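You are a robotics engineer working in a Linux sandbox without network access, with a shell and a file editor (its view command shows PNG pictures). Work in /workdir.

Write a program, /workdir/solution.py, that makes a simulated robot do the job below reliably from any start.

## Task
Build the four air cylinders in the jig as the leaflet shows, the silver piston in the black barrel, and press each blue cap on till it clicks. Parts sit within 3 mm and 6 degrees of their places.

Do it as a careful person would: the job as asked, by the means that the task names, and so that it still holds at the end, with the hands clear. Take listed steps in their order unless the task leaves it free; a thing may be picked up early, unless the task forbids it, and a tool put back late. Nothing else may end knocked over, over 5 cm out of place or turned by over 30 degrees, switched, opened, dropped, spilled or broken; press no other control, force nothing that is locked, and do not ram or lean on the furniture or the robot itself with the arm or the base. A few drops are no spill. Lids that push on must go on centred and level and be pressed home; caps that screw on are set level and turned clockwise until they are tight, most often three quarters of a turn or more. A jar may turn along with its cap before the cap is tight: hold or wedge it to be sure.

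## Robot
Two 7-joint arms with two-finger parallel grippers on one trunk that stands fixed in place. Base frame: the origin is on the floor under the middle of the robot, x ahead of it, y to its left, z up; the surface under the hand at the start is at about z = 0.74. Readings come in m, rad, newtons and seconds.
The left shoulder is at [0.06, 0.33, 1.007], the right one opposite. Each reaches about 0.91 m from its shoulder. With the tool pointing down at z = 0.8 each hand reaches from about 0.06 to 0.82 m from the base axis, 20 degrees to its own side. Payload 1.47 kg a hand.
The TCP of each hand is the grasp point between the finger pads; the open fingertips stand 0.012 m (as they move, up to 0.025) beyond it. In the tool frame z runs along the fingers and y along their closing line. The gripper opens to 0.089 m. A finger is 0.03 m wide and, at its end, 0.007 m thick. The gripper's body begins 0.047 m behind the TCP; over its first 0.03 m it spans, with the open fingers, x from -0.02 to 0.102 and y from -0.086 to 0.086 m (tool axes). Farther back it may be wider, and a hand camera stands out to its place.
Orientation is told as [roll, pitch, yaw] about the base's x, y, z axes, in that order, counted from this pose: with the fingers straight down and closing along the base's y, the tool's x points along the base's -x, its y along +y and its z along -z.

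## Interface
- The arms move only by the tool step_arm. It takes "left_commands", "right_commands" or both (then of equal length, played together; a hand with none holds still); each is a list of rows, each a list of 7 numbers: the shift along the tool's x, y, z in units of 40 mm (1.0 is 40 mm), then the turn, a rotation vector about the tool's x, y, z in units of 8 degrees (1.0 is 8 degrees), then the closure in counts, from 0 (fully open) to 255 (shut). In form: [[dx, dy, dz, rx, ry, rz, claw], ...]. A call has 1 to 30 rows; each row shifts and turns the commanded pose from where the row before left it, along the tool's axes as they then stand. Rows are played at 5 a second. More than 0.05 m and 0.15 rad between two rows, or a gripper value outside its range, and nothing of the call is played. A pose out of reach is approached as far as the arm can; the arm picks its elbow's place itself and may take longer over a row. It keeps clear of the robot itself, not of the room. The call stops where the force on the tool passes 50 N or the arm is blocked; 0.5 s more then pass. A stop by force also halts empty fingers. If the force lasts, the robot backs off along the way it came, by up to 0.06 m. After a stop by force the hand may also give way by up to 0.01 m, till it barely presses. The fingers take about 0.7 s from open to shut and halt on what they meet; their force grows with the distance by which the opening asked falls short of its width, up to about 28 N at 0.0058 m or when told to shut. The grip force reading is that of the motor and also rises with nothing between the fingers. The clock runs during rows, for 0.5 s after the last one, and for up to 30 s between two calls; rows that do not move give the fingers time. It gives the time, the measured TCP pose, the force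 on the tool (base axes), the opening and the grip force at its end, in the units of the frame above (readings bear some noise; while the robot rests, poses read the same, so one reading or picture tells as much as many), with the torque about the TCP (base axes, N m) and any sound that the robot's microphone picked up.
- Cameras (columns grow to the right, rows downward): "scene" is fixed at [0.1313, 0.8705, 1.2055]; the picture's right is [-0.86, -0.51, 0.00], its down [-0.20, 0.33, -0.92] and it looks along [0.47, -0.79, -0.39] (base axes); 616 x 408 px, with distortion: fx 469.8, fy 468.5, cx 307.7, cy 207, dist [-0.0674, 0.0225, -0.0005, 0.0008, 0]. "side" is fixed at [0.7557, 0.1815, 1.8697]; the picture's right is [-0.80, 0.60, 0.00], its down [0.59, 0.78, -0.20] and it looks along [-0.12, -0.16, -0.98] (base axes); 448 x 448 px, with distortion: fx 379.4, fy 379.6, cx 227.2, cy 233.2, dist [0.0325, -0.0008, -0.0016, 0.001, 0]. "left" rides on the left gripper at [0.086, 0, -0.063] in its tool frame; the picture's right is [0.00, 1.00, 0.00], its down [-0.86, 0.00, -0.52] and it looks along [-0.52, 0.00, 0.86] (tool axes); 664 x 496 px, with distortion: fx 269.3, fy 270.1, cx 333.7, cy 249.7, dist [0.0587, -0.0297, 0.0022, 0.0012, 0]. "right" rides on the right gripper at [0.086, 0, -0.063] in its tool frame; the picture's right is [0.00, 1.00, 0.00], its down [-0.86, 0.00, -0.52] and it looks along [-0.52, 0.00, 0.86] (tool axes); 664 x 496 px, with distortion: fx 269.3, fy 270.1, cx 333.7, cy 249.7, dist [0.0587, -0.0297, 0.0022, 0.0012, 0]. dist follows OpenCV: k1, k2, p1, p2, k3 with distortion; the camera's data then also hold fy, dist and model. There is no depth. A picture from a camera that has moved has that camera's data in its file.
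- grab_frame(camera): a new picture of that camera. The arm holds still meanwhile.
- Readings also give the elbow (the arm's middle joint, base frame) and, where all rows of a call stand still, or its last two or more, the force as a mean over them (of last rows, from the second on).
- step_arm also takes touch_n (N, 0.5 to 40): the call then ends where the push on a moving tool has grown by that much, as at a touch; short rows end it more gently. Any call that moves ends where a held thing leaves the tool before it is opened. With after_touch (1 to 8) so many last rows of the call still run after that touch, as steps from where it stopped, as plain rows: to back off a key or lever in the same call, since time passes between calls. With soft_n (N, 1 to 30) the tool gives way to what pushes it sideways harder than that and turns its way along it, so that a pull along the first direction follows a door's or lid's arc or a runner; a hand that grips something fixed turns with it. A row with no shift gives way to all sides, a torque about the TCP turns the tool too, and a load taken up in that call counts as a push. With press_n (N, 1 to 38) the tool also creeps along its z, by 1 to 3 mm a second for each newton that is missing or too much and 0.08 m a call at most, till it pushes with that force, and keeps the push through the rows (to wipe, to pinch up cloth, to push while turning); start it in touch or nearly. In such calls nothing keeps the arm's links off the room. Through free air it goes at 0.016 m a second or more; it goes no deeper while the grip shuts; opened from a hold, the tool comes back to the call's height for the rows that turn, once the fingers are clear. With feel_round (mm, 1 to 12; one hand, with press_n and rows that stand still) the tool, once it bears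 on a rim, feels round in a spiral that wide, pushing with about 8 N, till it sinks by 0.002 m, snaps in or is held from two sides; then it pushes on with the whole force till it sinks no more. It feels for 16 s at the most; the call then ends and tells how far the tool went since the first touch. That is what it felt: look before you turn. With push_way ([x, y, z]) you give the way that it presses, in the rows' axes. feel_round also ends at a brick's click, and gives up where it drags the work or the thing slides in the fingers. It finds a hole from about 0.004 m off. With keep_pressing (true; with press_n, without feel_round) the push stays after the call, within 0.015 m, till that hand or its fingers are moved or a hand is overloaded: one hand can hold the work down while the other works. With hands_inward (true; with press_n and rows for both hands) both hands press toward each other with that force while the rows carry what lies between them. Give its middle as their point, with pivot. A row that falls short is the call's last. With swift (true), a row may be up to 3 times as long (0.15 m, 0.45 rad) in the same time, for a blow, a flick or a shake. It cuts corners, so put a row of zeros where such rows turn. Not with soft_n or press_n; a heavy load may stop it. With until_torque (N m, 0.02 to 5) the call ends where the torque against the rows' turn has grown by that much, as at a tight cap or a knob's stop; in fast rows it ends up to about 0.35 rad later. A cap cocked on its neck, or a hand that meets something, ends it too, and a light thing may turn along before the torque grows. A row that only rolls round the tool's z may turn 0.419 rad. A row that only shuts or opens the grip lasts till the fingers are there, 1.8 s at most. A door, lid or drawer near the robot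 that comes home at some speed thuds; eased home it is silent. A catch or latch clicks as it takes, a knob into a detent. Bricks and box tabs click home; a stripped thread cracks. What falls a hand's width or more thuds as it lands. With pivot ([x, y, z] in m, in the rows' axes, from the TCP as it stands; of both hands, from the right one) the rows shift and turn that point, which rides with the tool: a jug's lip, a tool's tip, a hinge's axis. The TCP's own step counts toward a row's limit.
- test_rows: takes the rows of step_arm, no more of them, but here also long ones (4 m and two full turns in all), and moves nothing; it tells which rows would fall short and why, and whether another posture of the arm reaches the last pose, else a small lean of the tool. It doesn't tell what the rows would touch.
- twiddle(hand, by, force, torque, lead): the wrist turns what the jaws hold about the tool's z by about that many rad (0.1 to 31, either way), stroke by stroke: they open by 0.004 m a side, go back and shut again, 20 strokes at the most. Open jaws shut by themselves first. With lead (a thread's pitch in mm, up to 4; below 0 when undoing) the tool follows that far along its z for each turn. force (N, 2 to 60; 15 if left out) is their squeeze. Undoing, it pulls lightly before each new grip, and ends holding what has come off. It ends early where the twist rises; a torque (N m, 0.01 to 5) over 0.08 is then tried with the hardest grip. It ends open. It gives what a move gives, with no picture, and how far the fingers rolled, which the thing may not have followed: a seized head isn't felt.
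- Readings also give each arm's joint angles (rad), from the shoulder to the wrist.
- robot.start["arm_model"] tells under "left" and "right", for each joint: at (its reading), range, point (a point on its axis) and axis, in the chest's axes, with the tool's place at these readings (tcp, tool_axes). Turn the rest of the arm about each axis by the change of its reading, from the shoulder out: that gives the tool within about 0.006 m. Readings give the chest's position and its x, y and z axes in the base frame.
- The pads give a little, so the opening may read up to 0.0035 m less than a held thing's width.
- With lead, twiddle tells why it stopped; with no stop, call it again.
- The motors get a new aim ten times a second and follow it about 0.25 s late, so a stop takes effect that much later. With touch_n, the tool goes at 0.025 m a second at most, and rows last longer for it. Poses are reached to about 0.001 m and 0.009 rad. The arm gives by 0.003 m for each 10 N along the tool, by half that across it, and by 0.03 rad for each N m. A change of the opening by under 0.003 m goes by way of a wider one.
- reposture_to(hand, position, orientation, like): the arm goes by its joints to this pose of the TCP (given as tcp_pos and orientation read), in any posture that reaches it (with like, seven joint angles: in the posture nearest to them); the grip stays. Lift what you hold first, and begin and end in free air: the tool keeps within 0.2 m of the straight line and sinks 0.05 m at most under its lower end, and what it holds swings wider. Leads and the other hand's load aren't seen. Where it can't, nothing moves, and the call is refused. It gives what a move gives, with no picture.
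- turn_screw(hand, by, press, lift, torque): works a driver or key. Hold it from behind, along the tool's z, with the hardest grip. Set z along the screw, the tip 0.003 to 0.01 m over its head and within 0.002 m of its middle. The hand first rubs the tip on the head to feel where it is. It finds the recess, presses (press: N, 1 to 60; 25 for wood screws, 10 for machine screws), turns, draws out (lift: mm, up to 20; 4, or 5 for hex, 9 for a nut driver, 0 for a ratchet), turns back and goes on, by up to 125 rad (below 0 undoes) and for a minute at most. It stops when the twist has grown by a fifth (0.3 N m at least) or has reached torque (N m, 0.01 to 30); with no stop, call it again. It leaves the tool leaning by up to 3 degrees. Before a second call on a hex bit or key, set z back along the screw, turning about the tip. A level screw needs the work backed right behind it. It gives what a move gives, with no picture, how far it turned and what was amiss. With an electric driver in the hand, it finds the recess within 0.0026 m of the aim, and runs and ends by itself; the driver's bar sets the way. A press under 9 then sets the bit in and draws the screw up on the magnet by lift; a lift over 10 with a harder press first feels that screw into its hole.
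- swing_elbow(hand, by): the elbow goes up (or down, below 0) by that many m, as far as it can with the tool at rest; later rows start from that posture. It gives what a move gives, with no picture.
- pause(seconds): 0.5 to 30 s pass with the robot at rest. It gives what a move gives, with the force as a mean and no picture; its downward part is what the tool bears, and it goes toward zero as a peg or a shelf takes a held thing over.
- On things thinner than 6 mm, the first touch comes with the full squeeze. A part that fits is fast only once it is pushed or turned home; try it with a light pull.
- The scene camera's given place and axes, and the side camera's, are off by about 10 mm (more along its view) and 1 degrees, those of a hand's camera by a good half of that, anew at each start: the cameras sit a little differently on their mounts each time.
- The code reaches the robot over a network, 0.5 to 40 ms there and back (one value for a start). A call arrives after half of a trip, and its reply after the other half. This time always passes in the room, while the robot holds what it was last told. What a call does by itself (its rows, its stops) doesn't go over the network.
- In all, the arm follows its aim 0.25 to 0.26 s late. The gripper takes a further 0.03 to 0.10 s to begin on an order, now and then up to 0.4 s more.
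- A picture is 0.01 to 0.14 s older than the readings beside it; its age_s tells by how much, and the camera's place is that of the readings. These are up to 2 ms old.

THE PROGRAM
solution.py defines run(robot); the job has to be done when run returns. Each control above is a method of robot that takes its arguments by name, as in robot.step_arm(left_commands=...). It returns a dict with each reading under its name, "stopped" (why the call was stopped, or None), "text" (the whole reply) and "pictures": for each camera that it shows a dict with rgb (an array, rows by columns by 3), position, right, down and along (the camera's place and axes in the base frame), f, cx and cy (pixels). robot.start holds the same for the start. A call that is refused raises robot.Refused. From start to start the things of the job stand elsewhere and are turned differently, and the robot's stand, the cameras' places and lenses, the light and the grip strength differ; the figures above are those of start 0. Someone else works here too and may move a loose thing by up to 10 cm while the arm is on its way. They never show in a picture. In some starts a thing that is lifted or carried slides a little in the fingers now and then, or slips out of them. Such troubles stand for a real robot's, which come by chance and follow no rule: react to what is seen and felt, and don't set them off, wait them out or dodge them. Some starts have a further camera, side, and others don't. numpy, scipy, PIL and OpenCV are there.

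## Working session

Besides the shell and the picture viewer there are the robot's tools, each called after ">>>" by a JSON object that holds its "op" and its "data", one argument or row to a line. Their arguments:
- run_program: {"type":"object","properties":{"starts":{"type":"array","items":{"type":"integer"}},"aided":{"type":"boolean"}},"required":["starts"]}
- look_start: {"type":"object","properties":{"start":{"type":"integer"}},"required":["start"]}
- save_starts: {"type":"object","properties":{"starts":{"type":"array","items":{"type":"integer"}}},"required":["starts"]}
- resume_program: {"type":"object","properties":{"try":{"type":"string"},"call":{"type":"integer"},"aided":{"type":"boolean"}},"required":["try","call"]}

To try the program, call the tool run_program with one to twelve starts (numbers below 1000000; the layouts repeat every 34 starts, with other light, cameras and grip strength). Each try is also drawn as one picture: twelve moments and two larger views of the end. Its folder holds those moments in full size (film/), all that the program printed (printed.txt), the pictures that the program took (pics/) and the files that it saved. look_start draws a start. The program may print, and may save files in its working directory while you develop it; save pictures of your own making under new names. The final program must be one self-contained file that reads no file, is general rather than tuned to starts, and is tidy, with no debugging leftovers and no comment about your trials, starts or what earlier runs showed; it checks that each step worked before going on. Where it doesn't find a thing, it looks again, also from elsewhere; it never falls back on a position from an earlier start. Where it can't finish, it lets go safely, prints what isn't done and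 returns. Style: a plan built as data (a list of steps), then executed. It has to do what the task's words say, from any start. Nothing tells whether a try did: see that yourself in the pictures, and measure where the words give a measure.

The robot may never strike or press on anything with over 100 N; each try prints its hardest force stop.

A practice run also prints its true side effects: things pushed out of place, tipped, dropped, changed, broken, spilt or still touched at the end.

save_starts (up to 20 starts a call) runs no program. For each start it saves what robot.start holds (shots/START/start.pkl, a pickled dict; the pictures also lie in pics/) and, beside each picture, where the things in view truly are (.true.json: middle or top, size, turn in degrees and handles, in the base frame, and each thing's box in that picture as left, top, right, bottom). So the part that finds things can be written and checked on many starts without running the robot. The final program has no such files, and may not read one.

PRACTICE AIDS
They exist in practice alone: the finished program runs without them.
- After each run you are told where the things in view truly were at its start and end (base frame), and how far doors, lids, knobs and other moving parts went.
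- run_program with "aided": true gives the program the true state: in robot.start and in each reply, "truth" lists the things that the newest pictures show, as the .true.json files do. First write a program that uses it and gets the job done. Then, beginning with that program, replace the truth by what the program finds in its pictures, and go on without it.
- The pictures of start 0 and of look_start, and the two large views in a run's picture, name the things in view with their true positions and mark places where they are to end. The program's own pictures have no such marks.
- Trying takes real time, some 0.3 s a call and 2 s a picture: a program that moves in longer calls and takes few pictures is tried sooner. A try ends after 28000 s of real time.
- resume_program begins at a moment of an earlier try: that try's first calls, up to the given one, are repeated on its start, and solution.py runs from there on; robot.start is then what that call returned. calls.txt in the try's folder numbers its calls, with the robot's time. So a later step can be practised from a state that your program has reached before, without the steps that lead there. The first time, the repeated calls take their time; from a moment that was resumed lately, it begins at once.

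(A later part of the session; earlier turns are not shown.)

View /tmp/d.png

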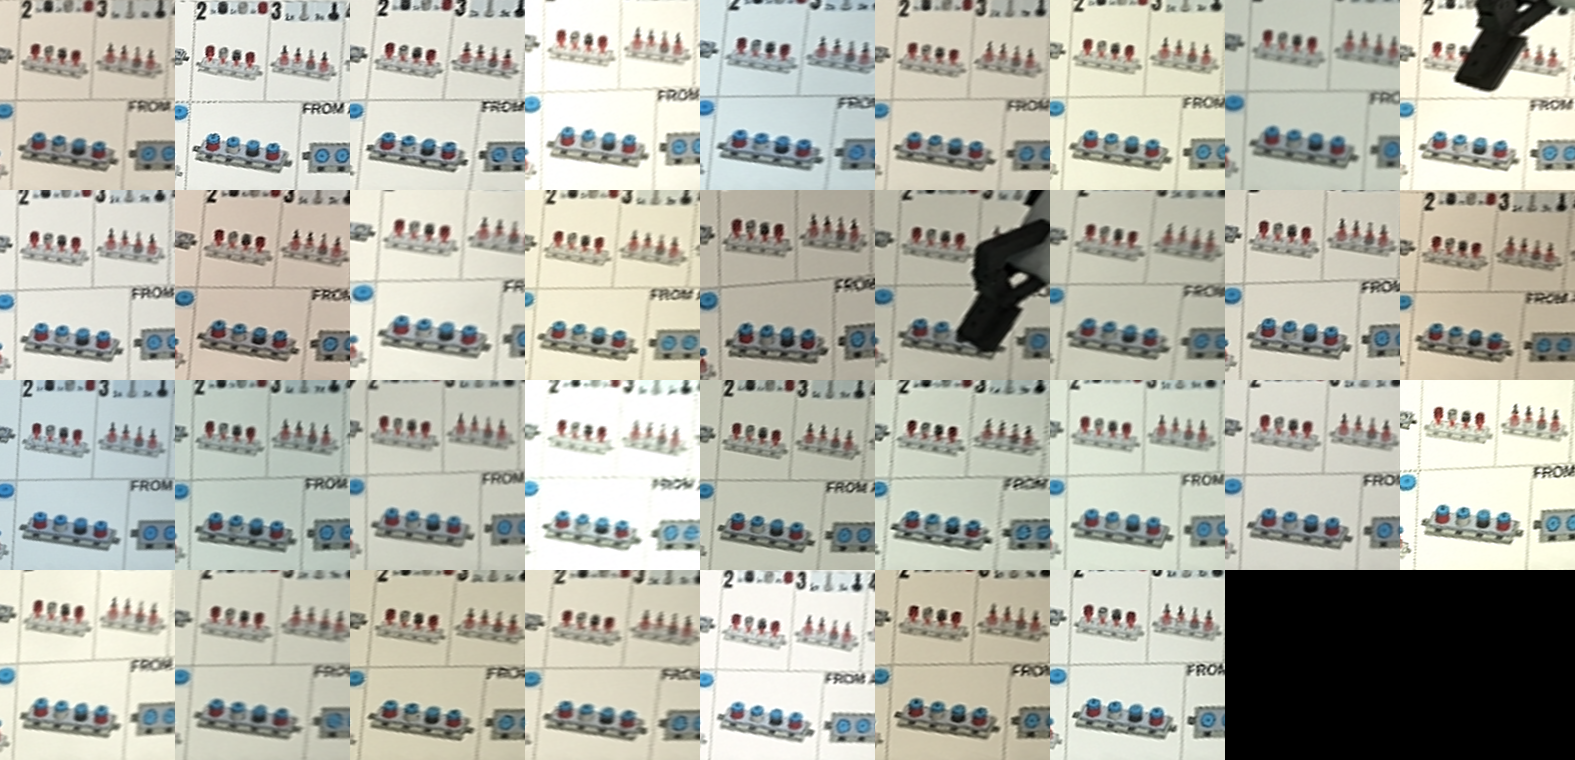

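```bash
cd /workdir && ls -la . src dev && cat src/00_head.py src/10_view.py src/20_jig.py
```

```text
.:
total 56
drwxr-xr-x  9 agent agent  4096 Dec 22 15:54 .
drwxr-xr-x 22 root  root   4096 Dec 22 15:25 ..
drwxr-xr-x  2 agent agent  4096 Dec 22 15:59 __pycache__
drwxr-xr-x  2 agent agent  4096 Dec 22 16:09 dev
drwxr-xr-x  2 agent agent  4096 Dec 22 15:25 pics
drwxr-xr-x  9 agent agent  4096 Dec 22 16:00 runs
drwxr-xr-x 36 agent agent  4096 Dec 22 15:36 shots
-rw-r--r--  1 agent agent 19763 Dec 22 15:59 solution.py
drwxr-xr-x  2 agent agent  4096 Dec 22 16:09 src
drwxr-xr-x  3 agent agent  4096 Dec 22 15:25 start0

dev:
total 76
drwxr-xr-x 2 agent agent 4096 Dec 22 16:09 .
drwxr-xr-x 9 agent agent 4096 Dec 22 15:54 ..
-rw-r--r-- 1 agent agent 1873 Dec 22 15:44 base.py
-rwxr-xr-x 1 agent agent  216 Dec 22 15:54 build.sh
-rw-r--r-- 1 agent agent 1248 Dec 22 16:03 cal.pkl
-rw-r--r-- 1 agent agent 4284 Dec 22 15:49 jigfit.py
-rw-r--r-- 1 agent agent 2176 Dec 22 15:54 jigs.pkl
-rw-r--r-- 1 agent agent 2056 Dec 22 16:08 lib.py
-rw-r--r-- 1 agent agent  783 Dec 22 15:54 rec.py
-rw-r--r-- 1 agent agent  551 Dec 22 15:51 t1.py
-rw-r--r-- 1 agent agent  910 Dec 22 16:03 t2.py
-rw-r--r-- 1 agent agent  970 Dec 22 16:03 t3.py
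-rw-r--r-- 1 agent agent 1461 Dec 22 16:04 t4.py
-rw-r--r-- 1 agent agent  872 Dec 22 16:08 t5.py
-rw-r--r-- 1 agent agent 1252 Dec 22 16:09 t6.py
-rw-r--r-- 1 agent agent 1140 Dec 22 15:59 tail_collect.py
-rw-r--r-- 1 agent agent 1320 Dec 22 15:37 truth.py
-rw-r--r-- 1 agent agent  745 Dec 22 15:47 v0.py

src:
total 52
drwxr-xr-x 2 agent agent 4096 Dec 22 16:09 .
drwxr-xr-x 9 agent agent 4096 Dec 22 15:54 ..
-rw-r--r-- 1 agent agent 2387 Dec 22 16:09 00_head.py
-rw-r--r-- 1 agent agent 7761 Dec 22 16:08 10_view.py
-rw-r--r-- 1 agent agent 5027 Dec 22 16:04 20_jig.py
-rw-r--r-- 1 agent agent 2136 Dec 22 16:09 25_leaflet.py
-rw-r--r-- 1 agent agent 8684 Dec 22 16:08 30_parts.py
-rw-r--r-- 1 agent agent 4638 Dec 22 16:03 50_arm.py
"""Builds four air cylinders in the jig: barrels, then pistons, springs and caps.

The hand cameras are calibrated on the jig, parts are found by their outlines, and every part is
looked at before it is gripped, in the fingers, and again in its place.
"""
from dataclasses import dataclass, replace

import cv2
import numpy as np
from scipy.optimize import least_squares
from scipy.spatial.transform import Rotation

TABLE = 0.74
TRAY_FLOOR = 0.004
UP = np.array([0.0, 0.0, 1.0])
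TOOL_DOWN = np.diag([-1.0, 1.0, -1.0])
CAMERA_POS = np.array([0.0862, 0.0, -0.0628])
CAMERA_ROT = Rotation.from_rotvec([-0.4257, -0.4262, 1.528]).as_matrix()
MAX_OPENING = 0.0889
UPPER_ARM, FOREARM, WRIST_OFFSET, HAND_LENGTH = 0.2977, 0.3512, 0.076, 0.2468

# The jig, in its own frame: origin on the table under the middle of the row of pockets.
POCKET_Y = (0.099, 0.033, -0.033, -0.099)
POCKET_RADIUS = 0.0206
JIG_FLOOR, JIG_TOP = 0.012, 0.021
JIG_BASE = (-0.052, 0.0395, -0.1395, 0.1395)
JIG_PLATE = (-0.032, 0.032, -0.132, 0.132)


class Trouble(Exception):
    """A move or a check did not come out as it should."""


# ---------------------------------------------------------------- geometry

def unit(v):
    return v / (np.linalg.norm(v, axis=-1, keepdims=True) + 1e-12)


def turn(rotvec):
    return Rotation.from_rotvec(rotvec).as_matrix()


def rotvec(rot):
    return Rotation.from_matrix(rot).as_rotvec()


def heading(angle):
    return np.array([np.cos(angle), np.sin(angle), 0.0])


def ring(count):
    angles = (np.arange(count) + 0.5) * 2 * np.pi / count
    return np.stack([np.cos(angles), np.sin(angles), 0 * angles], -1)


def at_height(point, z):
    return np.array([point[0], point[1], z])


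def flat_distance(a, b):
    return np.linalg.norm((np.asarray(a) - b)[..., :2], axis=-1)


def box_distance(gaps):
    """The signed distance from a box, given the gaps to its faces along each axis."""
    return np.linalg.norm(np.maximum(gaps, 0), axis=-1) + np.minimum(gaps.max(-1), 0)


def tool_rot(yaw, tilt=0.0):
    """Tool axes with a level closing line; a positive tilt raises the camera's side."""
    return turn(UP * yaw) @ turn([0.0, tilt, 0.0]) @ TOOL_DOWN


def tip_reach(opening):
    """How far the fingertips stand beyond the TCP; they swing on a 55 mm link."""
    spread = 0.0355 - (MAX_OPENING - opening) / 2
    return np.sqrt(0.055 ** 2 - spread ** 2) - 0.0298


# ---------------------------------------------------------------- pictures

def sample(image, uv, mode=cv2.INTER_LINEAR):
    """The image's values at a two-dimensional array of pixel positions."""
    return cv2.remap(image, uv.astype(np.float32), None, mode)


def edge_field(rgb):
    """Edge direction as (cos, sin) of the doubled angle; faint edges count nearly in full."""
    level = np.log(rgb + 25)
    gx = cv2.Sobel(level, cv2.CV_32F, 1, 0, scale=1 / 8)
    gy = cv2.Sobel(level, cv2.CV_32F, 0, 1, scale=1 / 8)
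    xx, xy, yy = (gx * gx).sum(2), (gx * gy).sum(2), (gy * gy).sum(2)
    strength = xx + yy
    floor = 0.025 ** 2 + 6 * np.median(strength) + 0.3 * cv2.GaussianBlur(strength, (0, 0), 1.5)
    return np.stack([xx - yy, 2 * xy], -1) / (strength + floor)[..., None]


def ripple_field(rgb):
    """Near 1 on fine bright and dark lines, such as a spring's coils, and near 0 elsewhere."""
    level = np.log(rgb.mean(2) + 25)
    patch = cv2.getStructuringElement(cv2.MORPH_ELLIPSE, (5, 5))
    ripple = (cv2.morphologyEx(level, cv2.MORPH_CLOSE, patch) - cv2.morphologyEx(level, cv2.MORPH_OPEN, patch)) ** 2
    return cv2.GaussianBlur(ripple / (ripple + 0.1 ** 2), (0, 0), 1)


class Mount:
    """Where a hand camera sits on its tool: a shift and a turn away from the nominal place."""

    def __init__(self):
        self.set(np.zeros(6))

    def set(self, error):
        self.error = error
        self.pos = CAMERA_POS + error[:3]
        self.rot = turn(error[3:]) @ CAMERA_ROT


class View:
    """A hand camera's picture, with the tool pose and the opening that it was taken at."""

    def __init__(self, picture, mount, tool_pos, tool_axes, opening):
        self.lens, self.mount = picture, mount
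        self.tool_pos, self.tool_axes = tool_pos, tool_axes
        self.rgb = cv2.GaussianBlur(picture["rgb"].astype(np.float32), (0, 0), 0.6)
        self.clear = self._clear_of_fingers(opening)
        self.edges = {0: edge_field(self.rgb)}
        self.texture = ripple_field(self.rgb)

    @property
    def eye(self):
        return self.tool_pos + self.tool_axes @ self.mount.pos

    def project(self, points):
        """Pixel positions; points far outside the field of view get one outside the picture."""
        q = (points - self.eye) @ (self.tool_axes @ self.mount.rot)
        depth = np.maximum(q[..., 2], 1e-4)
        x, y = q[..., 0] / depth, q[..., 1] / depth
        k1, k2, p1, p2, k3 = self.lens["dist"]
        r2 = x * x + y * y
        held = np.minimum(r2, 2.8)
        scale = 1 + held * (k1 + held * (k2 + held * k3))
        near = held / np.maximum(r2, 1e-12)
        u = x * scale + near * (2 * p1 * x * y + p2 * (r2 + 2 * x * x))
        v = y * scale + near * (p1 * (r2 + 2 * y * y) + 2 * p2 * x * y)
        uv = np.stack([self.lens["f"] * u + self.lens["cx"], self.lens["fy"] * v + self.lens["cy"]], -1)
        return np.clip(uv, -20000, 20000)

    def shows(self, uv):
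        """Which pixel positions are inside the picture and not covered by the fingers."""
        rows, columns = self.clear.shape
        return self.clear[np.clip(uv[..., 1], 0, rows - 1).astype(int),
                          np.clip(uv[..., 0], 0, columns - 1).astype(int)] > 0

    def trace(self, points, tangents):
        """Pixel positions of points on an outline, and the outline's normals there."""
        uv = self.project(points)
        along = unit(self.project(points + 1e-4 * tangents) - uv)
        return uv, np.stack([along[..., 1], -along[..., 0]], -1)

    def agreement(self, points, tangents, blur=0):
        """For each outline point: how well an edge follows it (-1 to 1), and whether it shows."""
        if blur not in self.edges:
            self.edges[blur] = cv2.GaussianBlur(self.edges[0], (0, 0), blur)
        uv, normal = self.trace(points, tangents)
        field = sample(self.edges[blur], uv.reshape(-1, uv.shape[-2], 2)).reshape(*uv.shape[:-1], -1)
        nx, ny = normal[..., 0], normal[..., 1]
        return field[..., 0] * (nx * nx - ny * ny) + field[..., 1] * 2 * nx * ny, self.shows(uv)

    def nearest_edges(self, points, tangents, reach):
        """Searches across an outline for edges; gives which were found, where, and the normals."""
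        uv, normal = self.trace(points, tangents)
        steps = np.arange(-reach - 0.5, reach + 0.51, 0.25)
        profile = sample(self.rgb, uv[:, None] + normal[:, None] * steps[:, None], cv2.INTER_CUBIC)
        slope = np.linalg.norm(profile[:, 4:] - profile[:, :-4], axis=2)
        steps, index = steps[2:-2], np.arange(len(uv))
        best = (slope * np.exp(-0.5 * (steps / reach) ** 2)).argmax(1)
        for _ in range(3):
            best = np.clip(best, 1, len(steps) - 2)
            here = slope[index, best]
            best = best + (slope[index, best + 1] > here) - 1 * (slope[index, best - 1] > here)
        found = (best > 0) & (best < len(steps) - 1) & self.shows(uv)
        best = np.clip(best, 1, len(steps) - 2)
        before, peak, after = (slope[index, best + k] for k in (-1, 0, 1))
        offset = steps[best] + 0.25 * np.clip(0.5 * (before - after) / (before - 2 * peak + after - 1e-6), -1, 1)
        return found & (peak > 4), uv + normal * offset[:, None], normal

    def _clear_of_fingers(self, opening):
        clear = np.zeros(self.rgb.shape[:2], np.uint8)
        clear[4:-4, 4:-4] = 1
        tip, inner = tip_reach(opening), opening / 2
        sections = [(tip + 0.001, 0.0165, inner - 0.001, inner + 0.008),
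                    (tip - 0.036, 0.0165, inner - 0.001, inner + 0.013),
                    (tip - 0.052, 0.019, inner - 0.001, inner + 0.022),
                    (-0.07, 0.02, inner / 3, 0.06 + inner / 3)]
        for side in (-1, 1):
            for pair in zip(sections, sections[1:]):
                corners = np.array([[x, side * y, z] for z, half, *across in pair
                                    for x in (-half, half) for y in across])
                uv = self.project(self.tool_pos + corners @ self.tool_axes.T)
                cv2.fillConvexPoly(clear, cv2.convexHull(uv.astype(np.int32)), 0)
        return clear


def lattice(*axes):
    """All combinations of the given values, one in each row."""
    return np.stack(np.meshgrid(*axes, indexing="ij"), -1).reshape(-1, len(axes))


def span(limit, step):
    count = int(round(limit / step))
    return np.arange(-count, count + 1) * step


def fit_edges(views, outline, values, spread, reaches):
    """Adjusts values until outline(view, values) lies on the edges of all views.

    outline gives points, tangents and which of them can be seen. spread is how far each value is
    expected to be off; reaches are the search widths in pixels, one for each round. Gives the
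    values and the share of outline points that ended on an edge.
    """
    prior, spread, share = np.array(values, float), np.array(spread, float), 0.0
    values = prior
    for reach in reaches:
        matches, expected = [], 0
        for view in views:
            points, tangents, seen = outline(view, values)
            found, uv, normal = view.nearest_edges(points, tangents, reach)
            expected += np.sum(seen & view.shows(uv))
            matches.append((view, found & seen, uv[found & seen], normal[found & seen]))

        def residuals(trial):
            gaps = [((view.project(outline(view, trial)[0][used]) - uv) * normal).sum(1)
                    for view, used, uv, normal in matches]
            return np.concatenate(gaps + [0.3 * (trial - prior) / spread])

        fit = least_squares(residuals, values, loss="cauchy", f_scale=reach / 4, x_scale=spread, max_nfev=6)
        values = fit.x
        share = np.sum(np.abs(fit.fun[:-len(prior)]) < 0.8) / max(expected, 1)
    return values, share


# ---------------------------------------------------------------- the jig

class Jig:
    """The jig's place on the table, and the edges of it that the cameras are calibrated on."""

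    def __init__(self, x=0.0, y=0.0, yaw=0.0):
        self.move_to(x, y, yaw)
        labels = [self._rectangle((-0.0494, -0.0346, y - 0.0109, y + 0.0109), JIG_FLOOR, 0.003) for y in POCKET_Y]
        floors = [(ring(32) * POCKET_RADIUS + [0, y, JIG_FLOOR], np.cross(UP, ring(32))) for y in POCKET_Y]
        edges = labels + floors + [self._rectangle(JIG_PLATE, JIG_TOP, 0.006)]
        self.points, self.tangents = (np.vstack(column) for column in zip(*edges))

    def move_to(self, x, y, yaw):
        self.pos, self.yaw, self.rot = np.array([x, y, TABLE]), yaw, turn(UP * yaw)

    def to_base(self, points):
        return self.pos + np.asarray(points) @ self.rot.T

    def from_base(self, points):
        return (points - self.pos) @ self.rot

    def pocket(self, index):
        """The middle of a pocket's floor."""
        return self.to_base([0.0, POCKET_Y[index], JIG_FLOOR])

    def outline(self, eye):
        sight = self.from_base(eye) - self.points
        at_top = self.points + sight * ((JIG_TOP - self.points[:, 2]) / sight[:, 2])[:, None]
        off_middle = np.min([np.hypot(at_top[:, 0], at_top[:, 1] - y) for y in POCKET_Y], axis=0)
        over_plate = (np.abs(at_top[:, 0]) < JIG_PLATE[1] + 0.002) & (off_middle > POCKET_RADIUS - 0.002)
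        seen = (self.points[:, 2] == JIG_TOP) | ~over_plate
        return self.to_base(self.points), self.tangents @ self.rot.T, seen

    @staticmethod
    def _rectangle(bounds, z, spacing):
        x0, x1, y0, y1 = bounds
        corners = np.array([[x0, y0, z], [x1, y0, z], [x1, y1, z], [x0, y1, z], [x0, y0, z]])
        points, tangents = [], []
        for a, b in zip(corners, corners[1:]):
            for share in np.linspace(0, 1, int(np.linalg.norm(b - a) / spacing) + 2)[1:-1]:
                points.append(a + share * (b - a))
                tangents.append(unit(b - a))
        return np.array(points), np.array(tangents)


def search_jig(view):
    """The jig's rough place in one view, and how well its edges agree there."""
    cell = 0.002
    xs, ys = np.arange(0.25, 0.95, cell), np.arange(-0.6, 0.6, cell)
    layers = []
    for z in (JIG_FLOOR, JIG_TOP):
        grid = np.stack(np.broadcast_arrays(xs[:, None], ys, TABLE + z), -1)
        along = [np.multiply(*view.agreement(grid, heading(k * np.pi / 4))) for k in range(4)]
        layers += [along[0] - along[2], along[1] - along[3]]
    layers = cv2.GaussianBlur(np.stack(layers, -1).astype(np.float32) / 2, (0, 0), 0.7)
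    best, half = (-1.0, None), 80
    for yaw in np.arange(-0.6, 0.6, 0.015):
        jig = Jig(yaw=yaw)
        points, tangents = jig.to_base(jig.points), jig.tangents @ jig.rot.T
        row, column = (np.round(points[:, :2] / cell).astype(int) + half).T
        layer, angle = 2 * (jig.points[:, 2] == JIG_TOP), 2 * np.arctan2(tangents[:, 1], tangents[:, 0])
        pattern = np.zeros((2 * half + 1, 2 * half + 1, 4), np.float32)
        pattern[row, column, layer], pattern[row, column, layer + 1] = np.cos(angle), np.sin(angle)
        _, score, _, (j, i) = cv2.minMaxLoc(cv2.matchTemplate(layers, pattern, cv2.TM_CCORR) / len(points))
        if score > best[0]:
            best = (score, (xs[i + half], ys[j + half], yaw))
    return best[0], Jig(*best[1])


def fit_jig(jig, views, reaches, mounts=()):
    """Fits the jig's place, and that of the given camera mounts, to the views."""
    def outline(view, values):
        jig.move_to(*values[:3])
        if view.mount in mounts:
            first = 3 + 6 * mounts.index(view.mount)
            view.mount.set(values[first:first + 6])
        return jig.outline(view.eye)

    values = np.concatenate([jig.pos[:2], [jig.yaw]] + [mount.error for mount in mounts])
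    spread = [0.02, 0.02, 0.1] + ([0.005] * 3 + [0.01] * 3) * len(mounts)
    values, share = fit_edges(views, outline, values, spread, reaches)
    for view in views:
        outline(view, values)
    return share


def calibrate(jig, views):
    """Finds a hand camera's mount, and the jig's exact place, from close views at several yaws."""
    mount = views[0].mount
    shifts = lattice(span(0.036, 0.003), span(0.036, 0.003), span(0.018, 0.003))
    terms, seen_off = [], []
    for view in views:
        points, tangents, seen = jig.outline(view.eye)
        agree, shown = view.agreement(points[seen][::2] + shifts[:, None], tangents[seen][::2], blur=2)
        seen_off.append(shifts[(agree * shown).sum(1).argmax()])
        terms.append(np.hstack([np.eye(3)[:, :2], -view.tool_axes]))
    terms, seen_off = np.vstack(terms), np.concatenate(seen_off)
    step = least_squares(lambda trial: terms @ trial - seen_off, np.zeros(5), loss="soft_l1", f_scale=0.002).x
    jig.move_to(*(jig.pos[:2] + step[:2]), jig.yaw)
    mount.set(mount.error + np.r_[step[2:], 0, 0, 0])
    return fit_jig(jig, views, (6, 5, 4, 3, 2, 1.5), [mount])
```

```bash
cd /workdir && cat src/25_leaflet.py src/30_parts.py src/50_arm.py
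```

```text
class Leaflet:
    """The leaflet leans on its stand behind the jig; the hands have to keep off it."""
    WIDTH, LENGTH, LEAN = 0.42, 0.297, np.radians(55)

    def __init__(self, jig, views):
        """Finds it as a rectangle that is lighter inside than outside."""
        best = np.r_[jig.to_base([0.24, 0, 0])[:2], jig.yaw]
        for limits, step in (((0.1, 0.2, 0.3), 0.0125), ((0.02, 0.02, 0.06), 0.004), ((0.005, 0.005, 0.02), 0.0015)):
            trials = best + lattice(span(limits[0], step), span(limits[1], step), span(limits[2], 4 * step))
            inside, outside = (self._border(trials, margin) for margin in (-step - 0.001, step + 0.001))
            contrast = np.zeros(len(trials))
            for view in views:
                on, off = view.project(inside), view.project(outside)
                gain = np.log((sample(view.rgb, on)[..., 0] + 10) / (sample(view.rgb, off)[..., 0] + 10))
                contrast += (np.clip(gain, -0.6, 0.6) * view.shows(on) * view.shows(off)).sum(1)
            best = trials[contrast.argmax()]
        self.pos, self.rot = at_height(best, TABLE), turn(UP * best[2])

    def _border(self, trials, margin):
        edge = np.vstack([lattice([-margin], np.linspace(-0.48, 0.48, 14) * self.WIDTH),
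                          lattice(np.linspace(0.03, 0.9, 7) * self.LENGTH, np.array([-1, 1]) * (self.WIDTH / 2 + margin))])
        back, left, z = edge[:, 0] * np.cos(self.LEAN), edge[:, 1], TABLE + edge[:, 0] * np.sin(self.LEAN)
        x, y, yaw = trials.T[..., None]
        return np.stack(np.broadcast_arrays(x + back * np.cos(yaw) - left * np.sin(yaw),
                                            y + back * np.sin(yaw) + left * np.cos(yaw), z), -1)

    def distance(self, points):
        """About how far the points are from the wedge that the leaflet and its stand fill."""
        back, left, z = np.moveaxis((points - self.pos) @ self.rot, -1, 0)
        gaps = [np.maximum(z * np.cos(self.LEAN) - back * np.sin(self.LEAN), -back),
                np.abs(left) - self.WIDTH / 2, z - self.LENGTH * np.sin(self.LEAN)]
        return box_distance(np.stack(gaps, -1))


# ---------------------------------------------------------------- the parts

@dataclass(frozen=True)
class Shape:
    """A turned part: stacked drums (radius, from, to) and further circles (radius, height) on them."""
    name: str
    drums: tuple
    circles: tuple = ()

    @property
    def radius(self):
        return max(self.drums)[0]

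    @property
    def height(self):
        return self.drums[-1][2]

    def outline(self, base, axis, eye):
        """Points and tangents of the part's edges, and which of them can be seen from the eye."""
        across = unit(np.cross(axis, eye - base))
        axes = np.array([np.cross(across, axis), across, axis])
        eye = axes @ (eye - base)
        points, tangents = [], []
        for radius, z in [(radius, z) for radius, *ends in self.drums for z in ends] + list(self.circles):
            points.append(ring(int(8 + 1400 * radius)) * radius + UP * z)
            tangents.append(np.cross(UP, points[-1]) / radius)
        for radius, low, high in self.drums:
            heights = np.linspace(low, high, int((high - low) / 0.003) + 2)[1:-1]
            for angle in np.arccos(radius / max(eye[0], radius)) * np.array([-1, 1]):
                points.append(radius * heading(angle) + UP * heights[:, None])
                tangents.append(np.tile(UP, (len(heights), 1)))
        points, tangents = np.vstack(points), np.vstack(tangents)
        return base + points @ axes, tangents @ axes, ~self.hides(points, eye)

    def hides(self, points, eye):
        """Which points the part hides from the eye, all in the part's own frame."""
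        sight = eye - points
        hidden = np.zeros(len(points), bool)
        closest = -(points[:, :2] * sight[:, :2]).sum(1) / ((sight[:, :2] ** 2).sum(1) + 1e-12)
        for radius, low, high in self.drums:
            ends = (np.array([[low + 1e-4], [high - 1e-4]]) - points[:, 2]) / (sight[:, 2] + 1e-12)
            enters, leaves = np.clip(np.sort(ends, axis=0), 0, 1)
            deepest = points + sight * np.clip(closest, enters, leaves)[:, None]
            hidden |= (leaves > enters) & (np.hypot(deepest[:, 0], deepest[:, 1]) < radius - 1e-4)
        return hidden

    def evidence(self, view, bases, axis, blur):
        """How much the view looks like this part at each of the places, and what share of it shows."""
        middle = bases.mean(0)
        points, tangents, seen = self.outline(middle, axis, view.eye)
        agree, shown = view.agreement(points[seen] + (bases - middle)[:, None], tangents[seen], blur)
        return (agree * shown).mean(1), shown.mean(1)


class Coil(Shape):
    """A spring has no clean outline: it is known by the ripple of its wire."""

    def evidence(self, view, bases, axis, blur):
        middle = bases.mean(0)
        wire = Shape("", ((self.radius - 0.001, 0.001, self.height - 0.001),),
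                     tuple((self.radius - 0.001, z) for z in np.linspace(0, self.height, 5)[1:-1]))
        halo = Shape("", ((self.radius + 0.002, -0.001, self.height + 0.001),))
        inside = wire.outline(middle, axis, view.eye)[0]
        around = halo.outline(middle, axis, view.eye)[0]
        rim = cv2.convexHull(view.project(around).astype(np.float32))
        around = around[[cv2.pointPolygonTest(rim, uv, True) < 0.5 for uv in view.project(around).tolist()]]
        on, off = (view.project(points + (bases - middle)[:, None]) for points in (inside, around))
        shown, clear = view.shows(on), view.shows(off)
        clutter = (sample(view.texture, off) * clear).sum(1) / np.maximum(clear.sum(1), 1)
        return ((sample(view.texture, on) - clutter[:, None]) * shown).mean(1), shown.mean(1)


BARREL = Shape("barrel", ((0.01985, 0.0, 0.0346),), ((0.0157, 0.0349),))
PISTON = Shape("piston", ((0.01425, 0.0, 0.0056), (0.0048, 0.0056, 0.0465)))
SLIM_PISTON = Shape("piston", ((0.0111, 0.0, 0.0056), (0.0048, 0.0056, 0.0465)))
SPRING = Coil("spring", ((0.0082, 0.0, 0.019),))
CAP = Shape("cap", ((0.0146, 0.0, 0.0041), (0.0199, 0.0041, 0.0125)), ((0.00535, 0.0125),))
SHAPES = (BARREL, PISTON, SLIM_PISTON, SPRING, CAP)


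@dataclass(eq=False)
class Part:
    """A part as it was seen: the middle of its foot, its axis, and how well it matched."""
    shape: Shape
    base: np.ndarray
    axis: np.ndarray
    score: float = 0.0
    colour: str = ""

    def __str__(self):
        return f"{self.colour} {self.shape.name}"

    def at(self, height):
        return self.base + height * self.axis

    @property
    def middle(self):
        return self.at(self.shape.height / 2)


def best_views(views, point, count=5):
    showing = [view for view in views if view.shows(view.project(point + 0.012 * ring(6))).any()]
    return sorted(showing, key=lambda view: np.linalg.norm(view.eye - point))[:count]


def best_match(views, part, shifts, blur=0):
    """The part, moved by that one of the shifts which suits the views best."""
    total, weight, full = np.zeros(len(shifts)), np.zeros(len(shifts)), 1e-6
    for view in views:
        nearness = 1 / np.linalg.norm(view.eye - part.base) ** 2
        agree, shown = part.shape.evidence(view, part.base + shifts, part.axis, blur)
        total, weight, full = total + nearness * agree, weight + nearness * shown, max(full, nearness * shown.max())
    scores = total / np.maximum(weight, 0.8 * full)
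    return replace(part, base=part.base + shifts[scores.argmax()], score=float(scores.max()))


def colour_of(views, part):
    """Red, blue, black or silver, judged along the part's axis against what lies around it."""
    own, around = [], []
    on_part = np.array([part.at(share * part.shape.height) for share in np.linspace(0.4, 0.95, 8)])
    if part.shape is CAP:
        on_part = part.middle + 0.013 * unit(np.cross(part.axis, ring(8)))
    for view in views:
        uv, beside = view.project(on_part), view.project(at_height(part.middle, TABLE) + 0.045 * ring(24))
        if view.shows(uv).sum() > 3 and view.shows(beside).any():
            own.append(np.median(sample(view.rgb, uv[None])[0, view.shows(uv)], axis=0) + 3)
            around.append(np.median(sample(view.rgb, beside[None])[0, view.shows(beside)]) + 3)
    if not own:
        return ""
    red, green, blue = np.median(np.array(own) / np.array(around)[:, None], axis=0)
    part.rgb = np.array([red, green, blue])
    if red > 1.7 * green:
        return "red"
    if blue > 1.5 * red and blue > 1.1 * green and blue > 0.8:
        return "blue"
    return "black" if green < 0.5 else "silver"


def likely_places(views, shape, low, high, count):
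    """Places between two corners where a standing part's most telling circle shows."""
    cell = 0.0015
    xs, ys = np.arange(low[0] - 0.025, high[0] + 0.025, cell), np.arange(low[1] - 0.025, high[1] + 0.025, cell)
    radius, _, z = max(shape.drums)
    grid = lattice(xs, ys, [TABLE + 0.002 + (z / 2 if shape is SPRING else z)]).reshape(len(xs), len(ys), 3)
    total, weight = 0.0, 6.0
    for view in views:
        uv = view.project(grid).astype(np.float32)
        nearness = view.shows(uv) / ((grid - view.eye) ** 2).sum(-1)
        total = total + nearness[..., None] * (sample(view.texture, uv)[..., None] if shape is SPRING
                                               else edge_field(sample(view.rgb, uv)))
        weight = weight + nearness
    field = (total / weight[..., None]).astype(np.float32)
    dx, dy = np.meshgrid(span(0.024, cell), span(0.024, cell))
    away, angle = np.hypot(dx, dy), 2 * np.arctan2(dy, dx)
    band = np.exp(-0.5 * ((away - radius) / 0.001) ** 2)
    if shape is SPRING:
        core, halo = away < radius, np.abs(away - 2 * radius) < 0.003
        kernels = [core / core.sum() - halo / halo.sum()]
    else:
        kernels = [band * np.cos(angle) / band.sum(), band * np.sin(angle) / band.sum()]
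    response = sum(cv2.filter2D(field[..., k], -1, kernel) for k, kernel in enumerate(kernels))
    peaks = (response == cv2.dilate(response, np.ones((9, 9)))) & (response > 0.06)
    return [at_height(place, TABLE) for place in grid[peaks][np.argsort(-response[peaks])][:count]]


def standing_at(views, shape, place, within=0.004):
    """The best fit of a standing part near a place, on the table or on a tray."""
    part = Part(shape, at_height(place, TABLE), UP)
    views = best_views(views, part.middle)
    fits = []
    for floor in (0.0, TRAY_FLOOR):
        rough = best_match(views, part, lattice(span(within, 0.002), span(within, 0.002), [floor]), blur=1.5)
        fits.append(best_match(views, rough, lattice(span(0.0015, 0.0005), span(0.0015, 0.0005), [0])))
    part = max(fits, key=lambda fit: fit.score)
    part.colour = colour_of(views, part)
    return part


# ---------------------------------------------------------------- the arms

class Arm:
    """One arm: keeps track of its commanded pose and turns poses into rows."""

    def __init__(self, robot, name):
        self.robot, self.name = robot, name
        self.side = 1 if name == "left" else -1
        self.shoulder = np.array([0.06, 0.33 * self.side, 1.007])
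        self.mount = Mount()
        self.read(robot.start)
        self.aim_pos, self.aim_rot, self.aim_opening = self.pos, self.rot, self.opening

    def read(self, reply):
        self.pos = np.array(reply[self.name + "_tcp_pos"])
        self.rot = Rotation.from_euler("xyz", reply[self.name + "_orientation"]).as_matrix() @ TOOL_DOWN
        self.force = np.array(reply[self.name + "_ft_force"])
        self.opening = reply[self.name + "_width"]
        return reply

    def view_of(self, reply):
        return View(reply["pictures"][self.name], self.mount, self.pos, self.rot, self.opening)

    def look(self):
        return self.view_of(self.robot.grab_frame(camera=self.name))

    def slack(self, pos, rot):
        """How much farther the arm could stretch with the tool at this pose."""
        to_wrist = pos - HAND_LENGTH * rot[:, 2] - self.shoulder
        along = to_wrist @ rot[:, 2]
        across = np.linalg.norm(to_wrist - along * rot[:, 2])
        return UPPER_ARM + FOREARM - np.hypot(along, across - WRIST_OFFSET)

    def bearing(self, pos):
        return np.arctan2(pos[1] - self.shoulder[1], pos[0] - self.shoulder[0])

    def twist(self, pos, yaw):
        """The last joint's angle with the elbow up; it ends where the camera faces the shoulder."""
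        return self.side * (yaw - self.bearing(pos)) % (2 * np.pi) - np.pi

    def angles(self, pos, rot):
        """Roll, tilt and yaw of a pose, the yaw counted so that it never crosses the joint's end."""
        roll, tilt, yaw = Rotation.from_matrix(rot @ TOOL_DOWN).as_euler("xyz")
        return np.array([roll, tilt, self.bearing(pos) + self.side * (self.twist(pos, yaw) + np.pi)])

    def elbow_up(self, pos, yaw):
        """Goes by the joints to a pose with the tool straight down and the elbow on top."""
        across, rise = flat_distance(pos, self.shoulder) - WRIST_OFFSET, pos[2] + HAND_LENGTH - self.shoulder[2]
        far = min(np.hypot(across, rise), UPPER_ARM + FOREARM - 0.001)
        raised = np.arctan2(rise, across) + np.arccos((UPPER_ARM ** 2 + far ** 2 - FOREARM ** 2) / (2 * UPPER_ARM * far))
        bent = np.arccos((far ** 2 - UPPER_ARM ** 2 - FOREARM ** 2) / (2 * UPPER_ARM * FOREARM))
        shoulder, elbow = np.pi / 2 - raised - 0.177, bent + 0.4
        like = [-self.side * self.bearing(pos), shoulder, 0, elbow, 0, np.pi - shoulder - elbow, self.twist(pos, yaw)]
        self.read(self.robot.reposture_to(hand=self.name, position=pos.tolist(), orientation=[0, 0, float(yaw)],
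                                          like=[float(angle) for angle in like]))
        self.aim_pos, self.aim_rot = pos, tool_rot(yaw)

    def rows(self, poses, speed):
        """Rows that lead straight through the poses, and the pose after each of them."""
        claw = float(np.clip(255 * (1 - self.aim_opening / 0.0892), 0, 255))
        path = [(self.aim_pos, self.aim_rot)]
        for goal in poses:
            start, first = path[-1][0], self.angles(*path[-1])
            shift, spin = goal[0] - start, self.angles(*goal) - first
            count = int(max(np.linalg.norm(shift) * 5 / speed, np.linalg.norm(spin) / 0.135)) + 1
            for share in np.arange(1, count + 1) / count:
                path.append((start + share * shift, Rotation.from_euler("xyz", first + share * spin).as_matrix() @ TOOL_DOWN))
        rows = [(rot.T @ (to_pos - pos) / 0.04).tolist() + (np.degrees(rotvec(rot.T @ to_rot)) / 8).tolist() + [claw]
                for (pos, rot), (to_pos, to_rot) in zip(path, path[1:])]
        return rows, path[1:]

    def move(self, *poses, speed=0.2, **options):
        """Moves through the poses; gives why the robot stopped early, or None."""
        rows, reached = self.rows(poses, speed)
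        for first in range(0, len(rows), 30):
            path = [(self.aim_pos, self.aim_rot)] + reached[first:first + 30]
            reply = self.read(self.robot.step_arm(**{self.name + "_commands": rows[first:first + 30]}, **options))
            self.aim_pos, self.aim_rot = path[-1]
            stopped = reply["stopped"]
            if stopped or np.linalg.norm(self.pos - self.aim_pos) > 0.012:
                self.aim_pos, self.aim_rot = self.pos, self.rot
                return stopped or "fell short"
        return None
```

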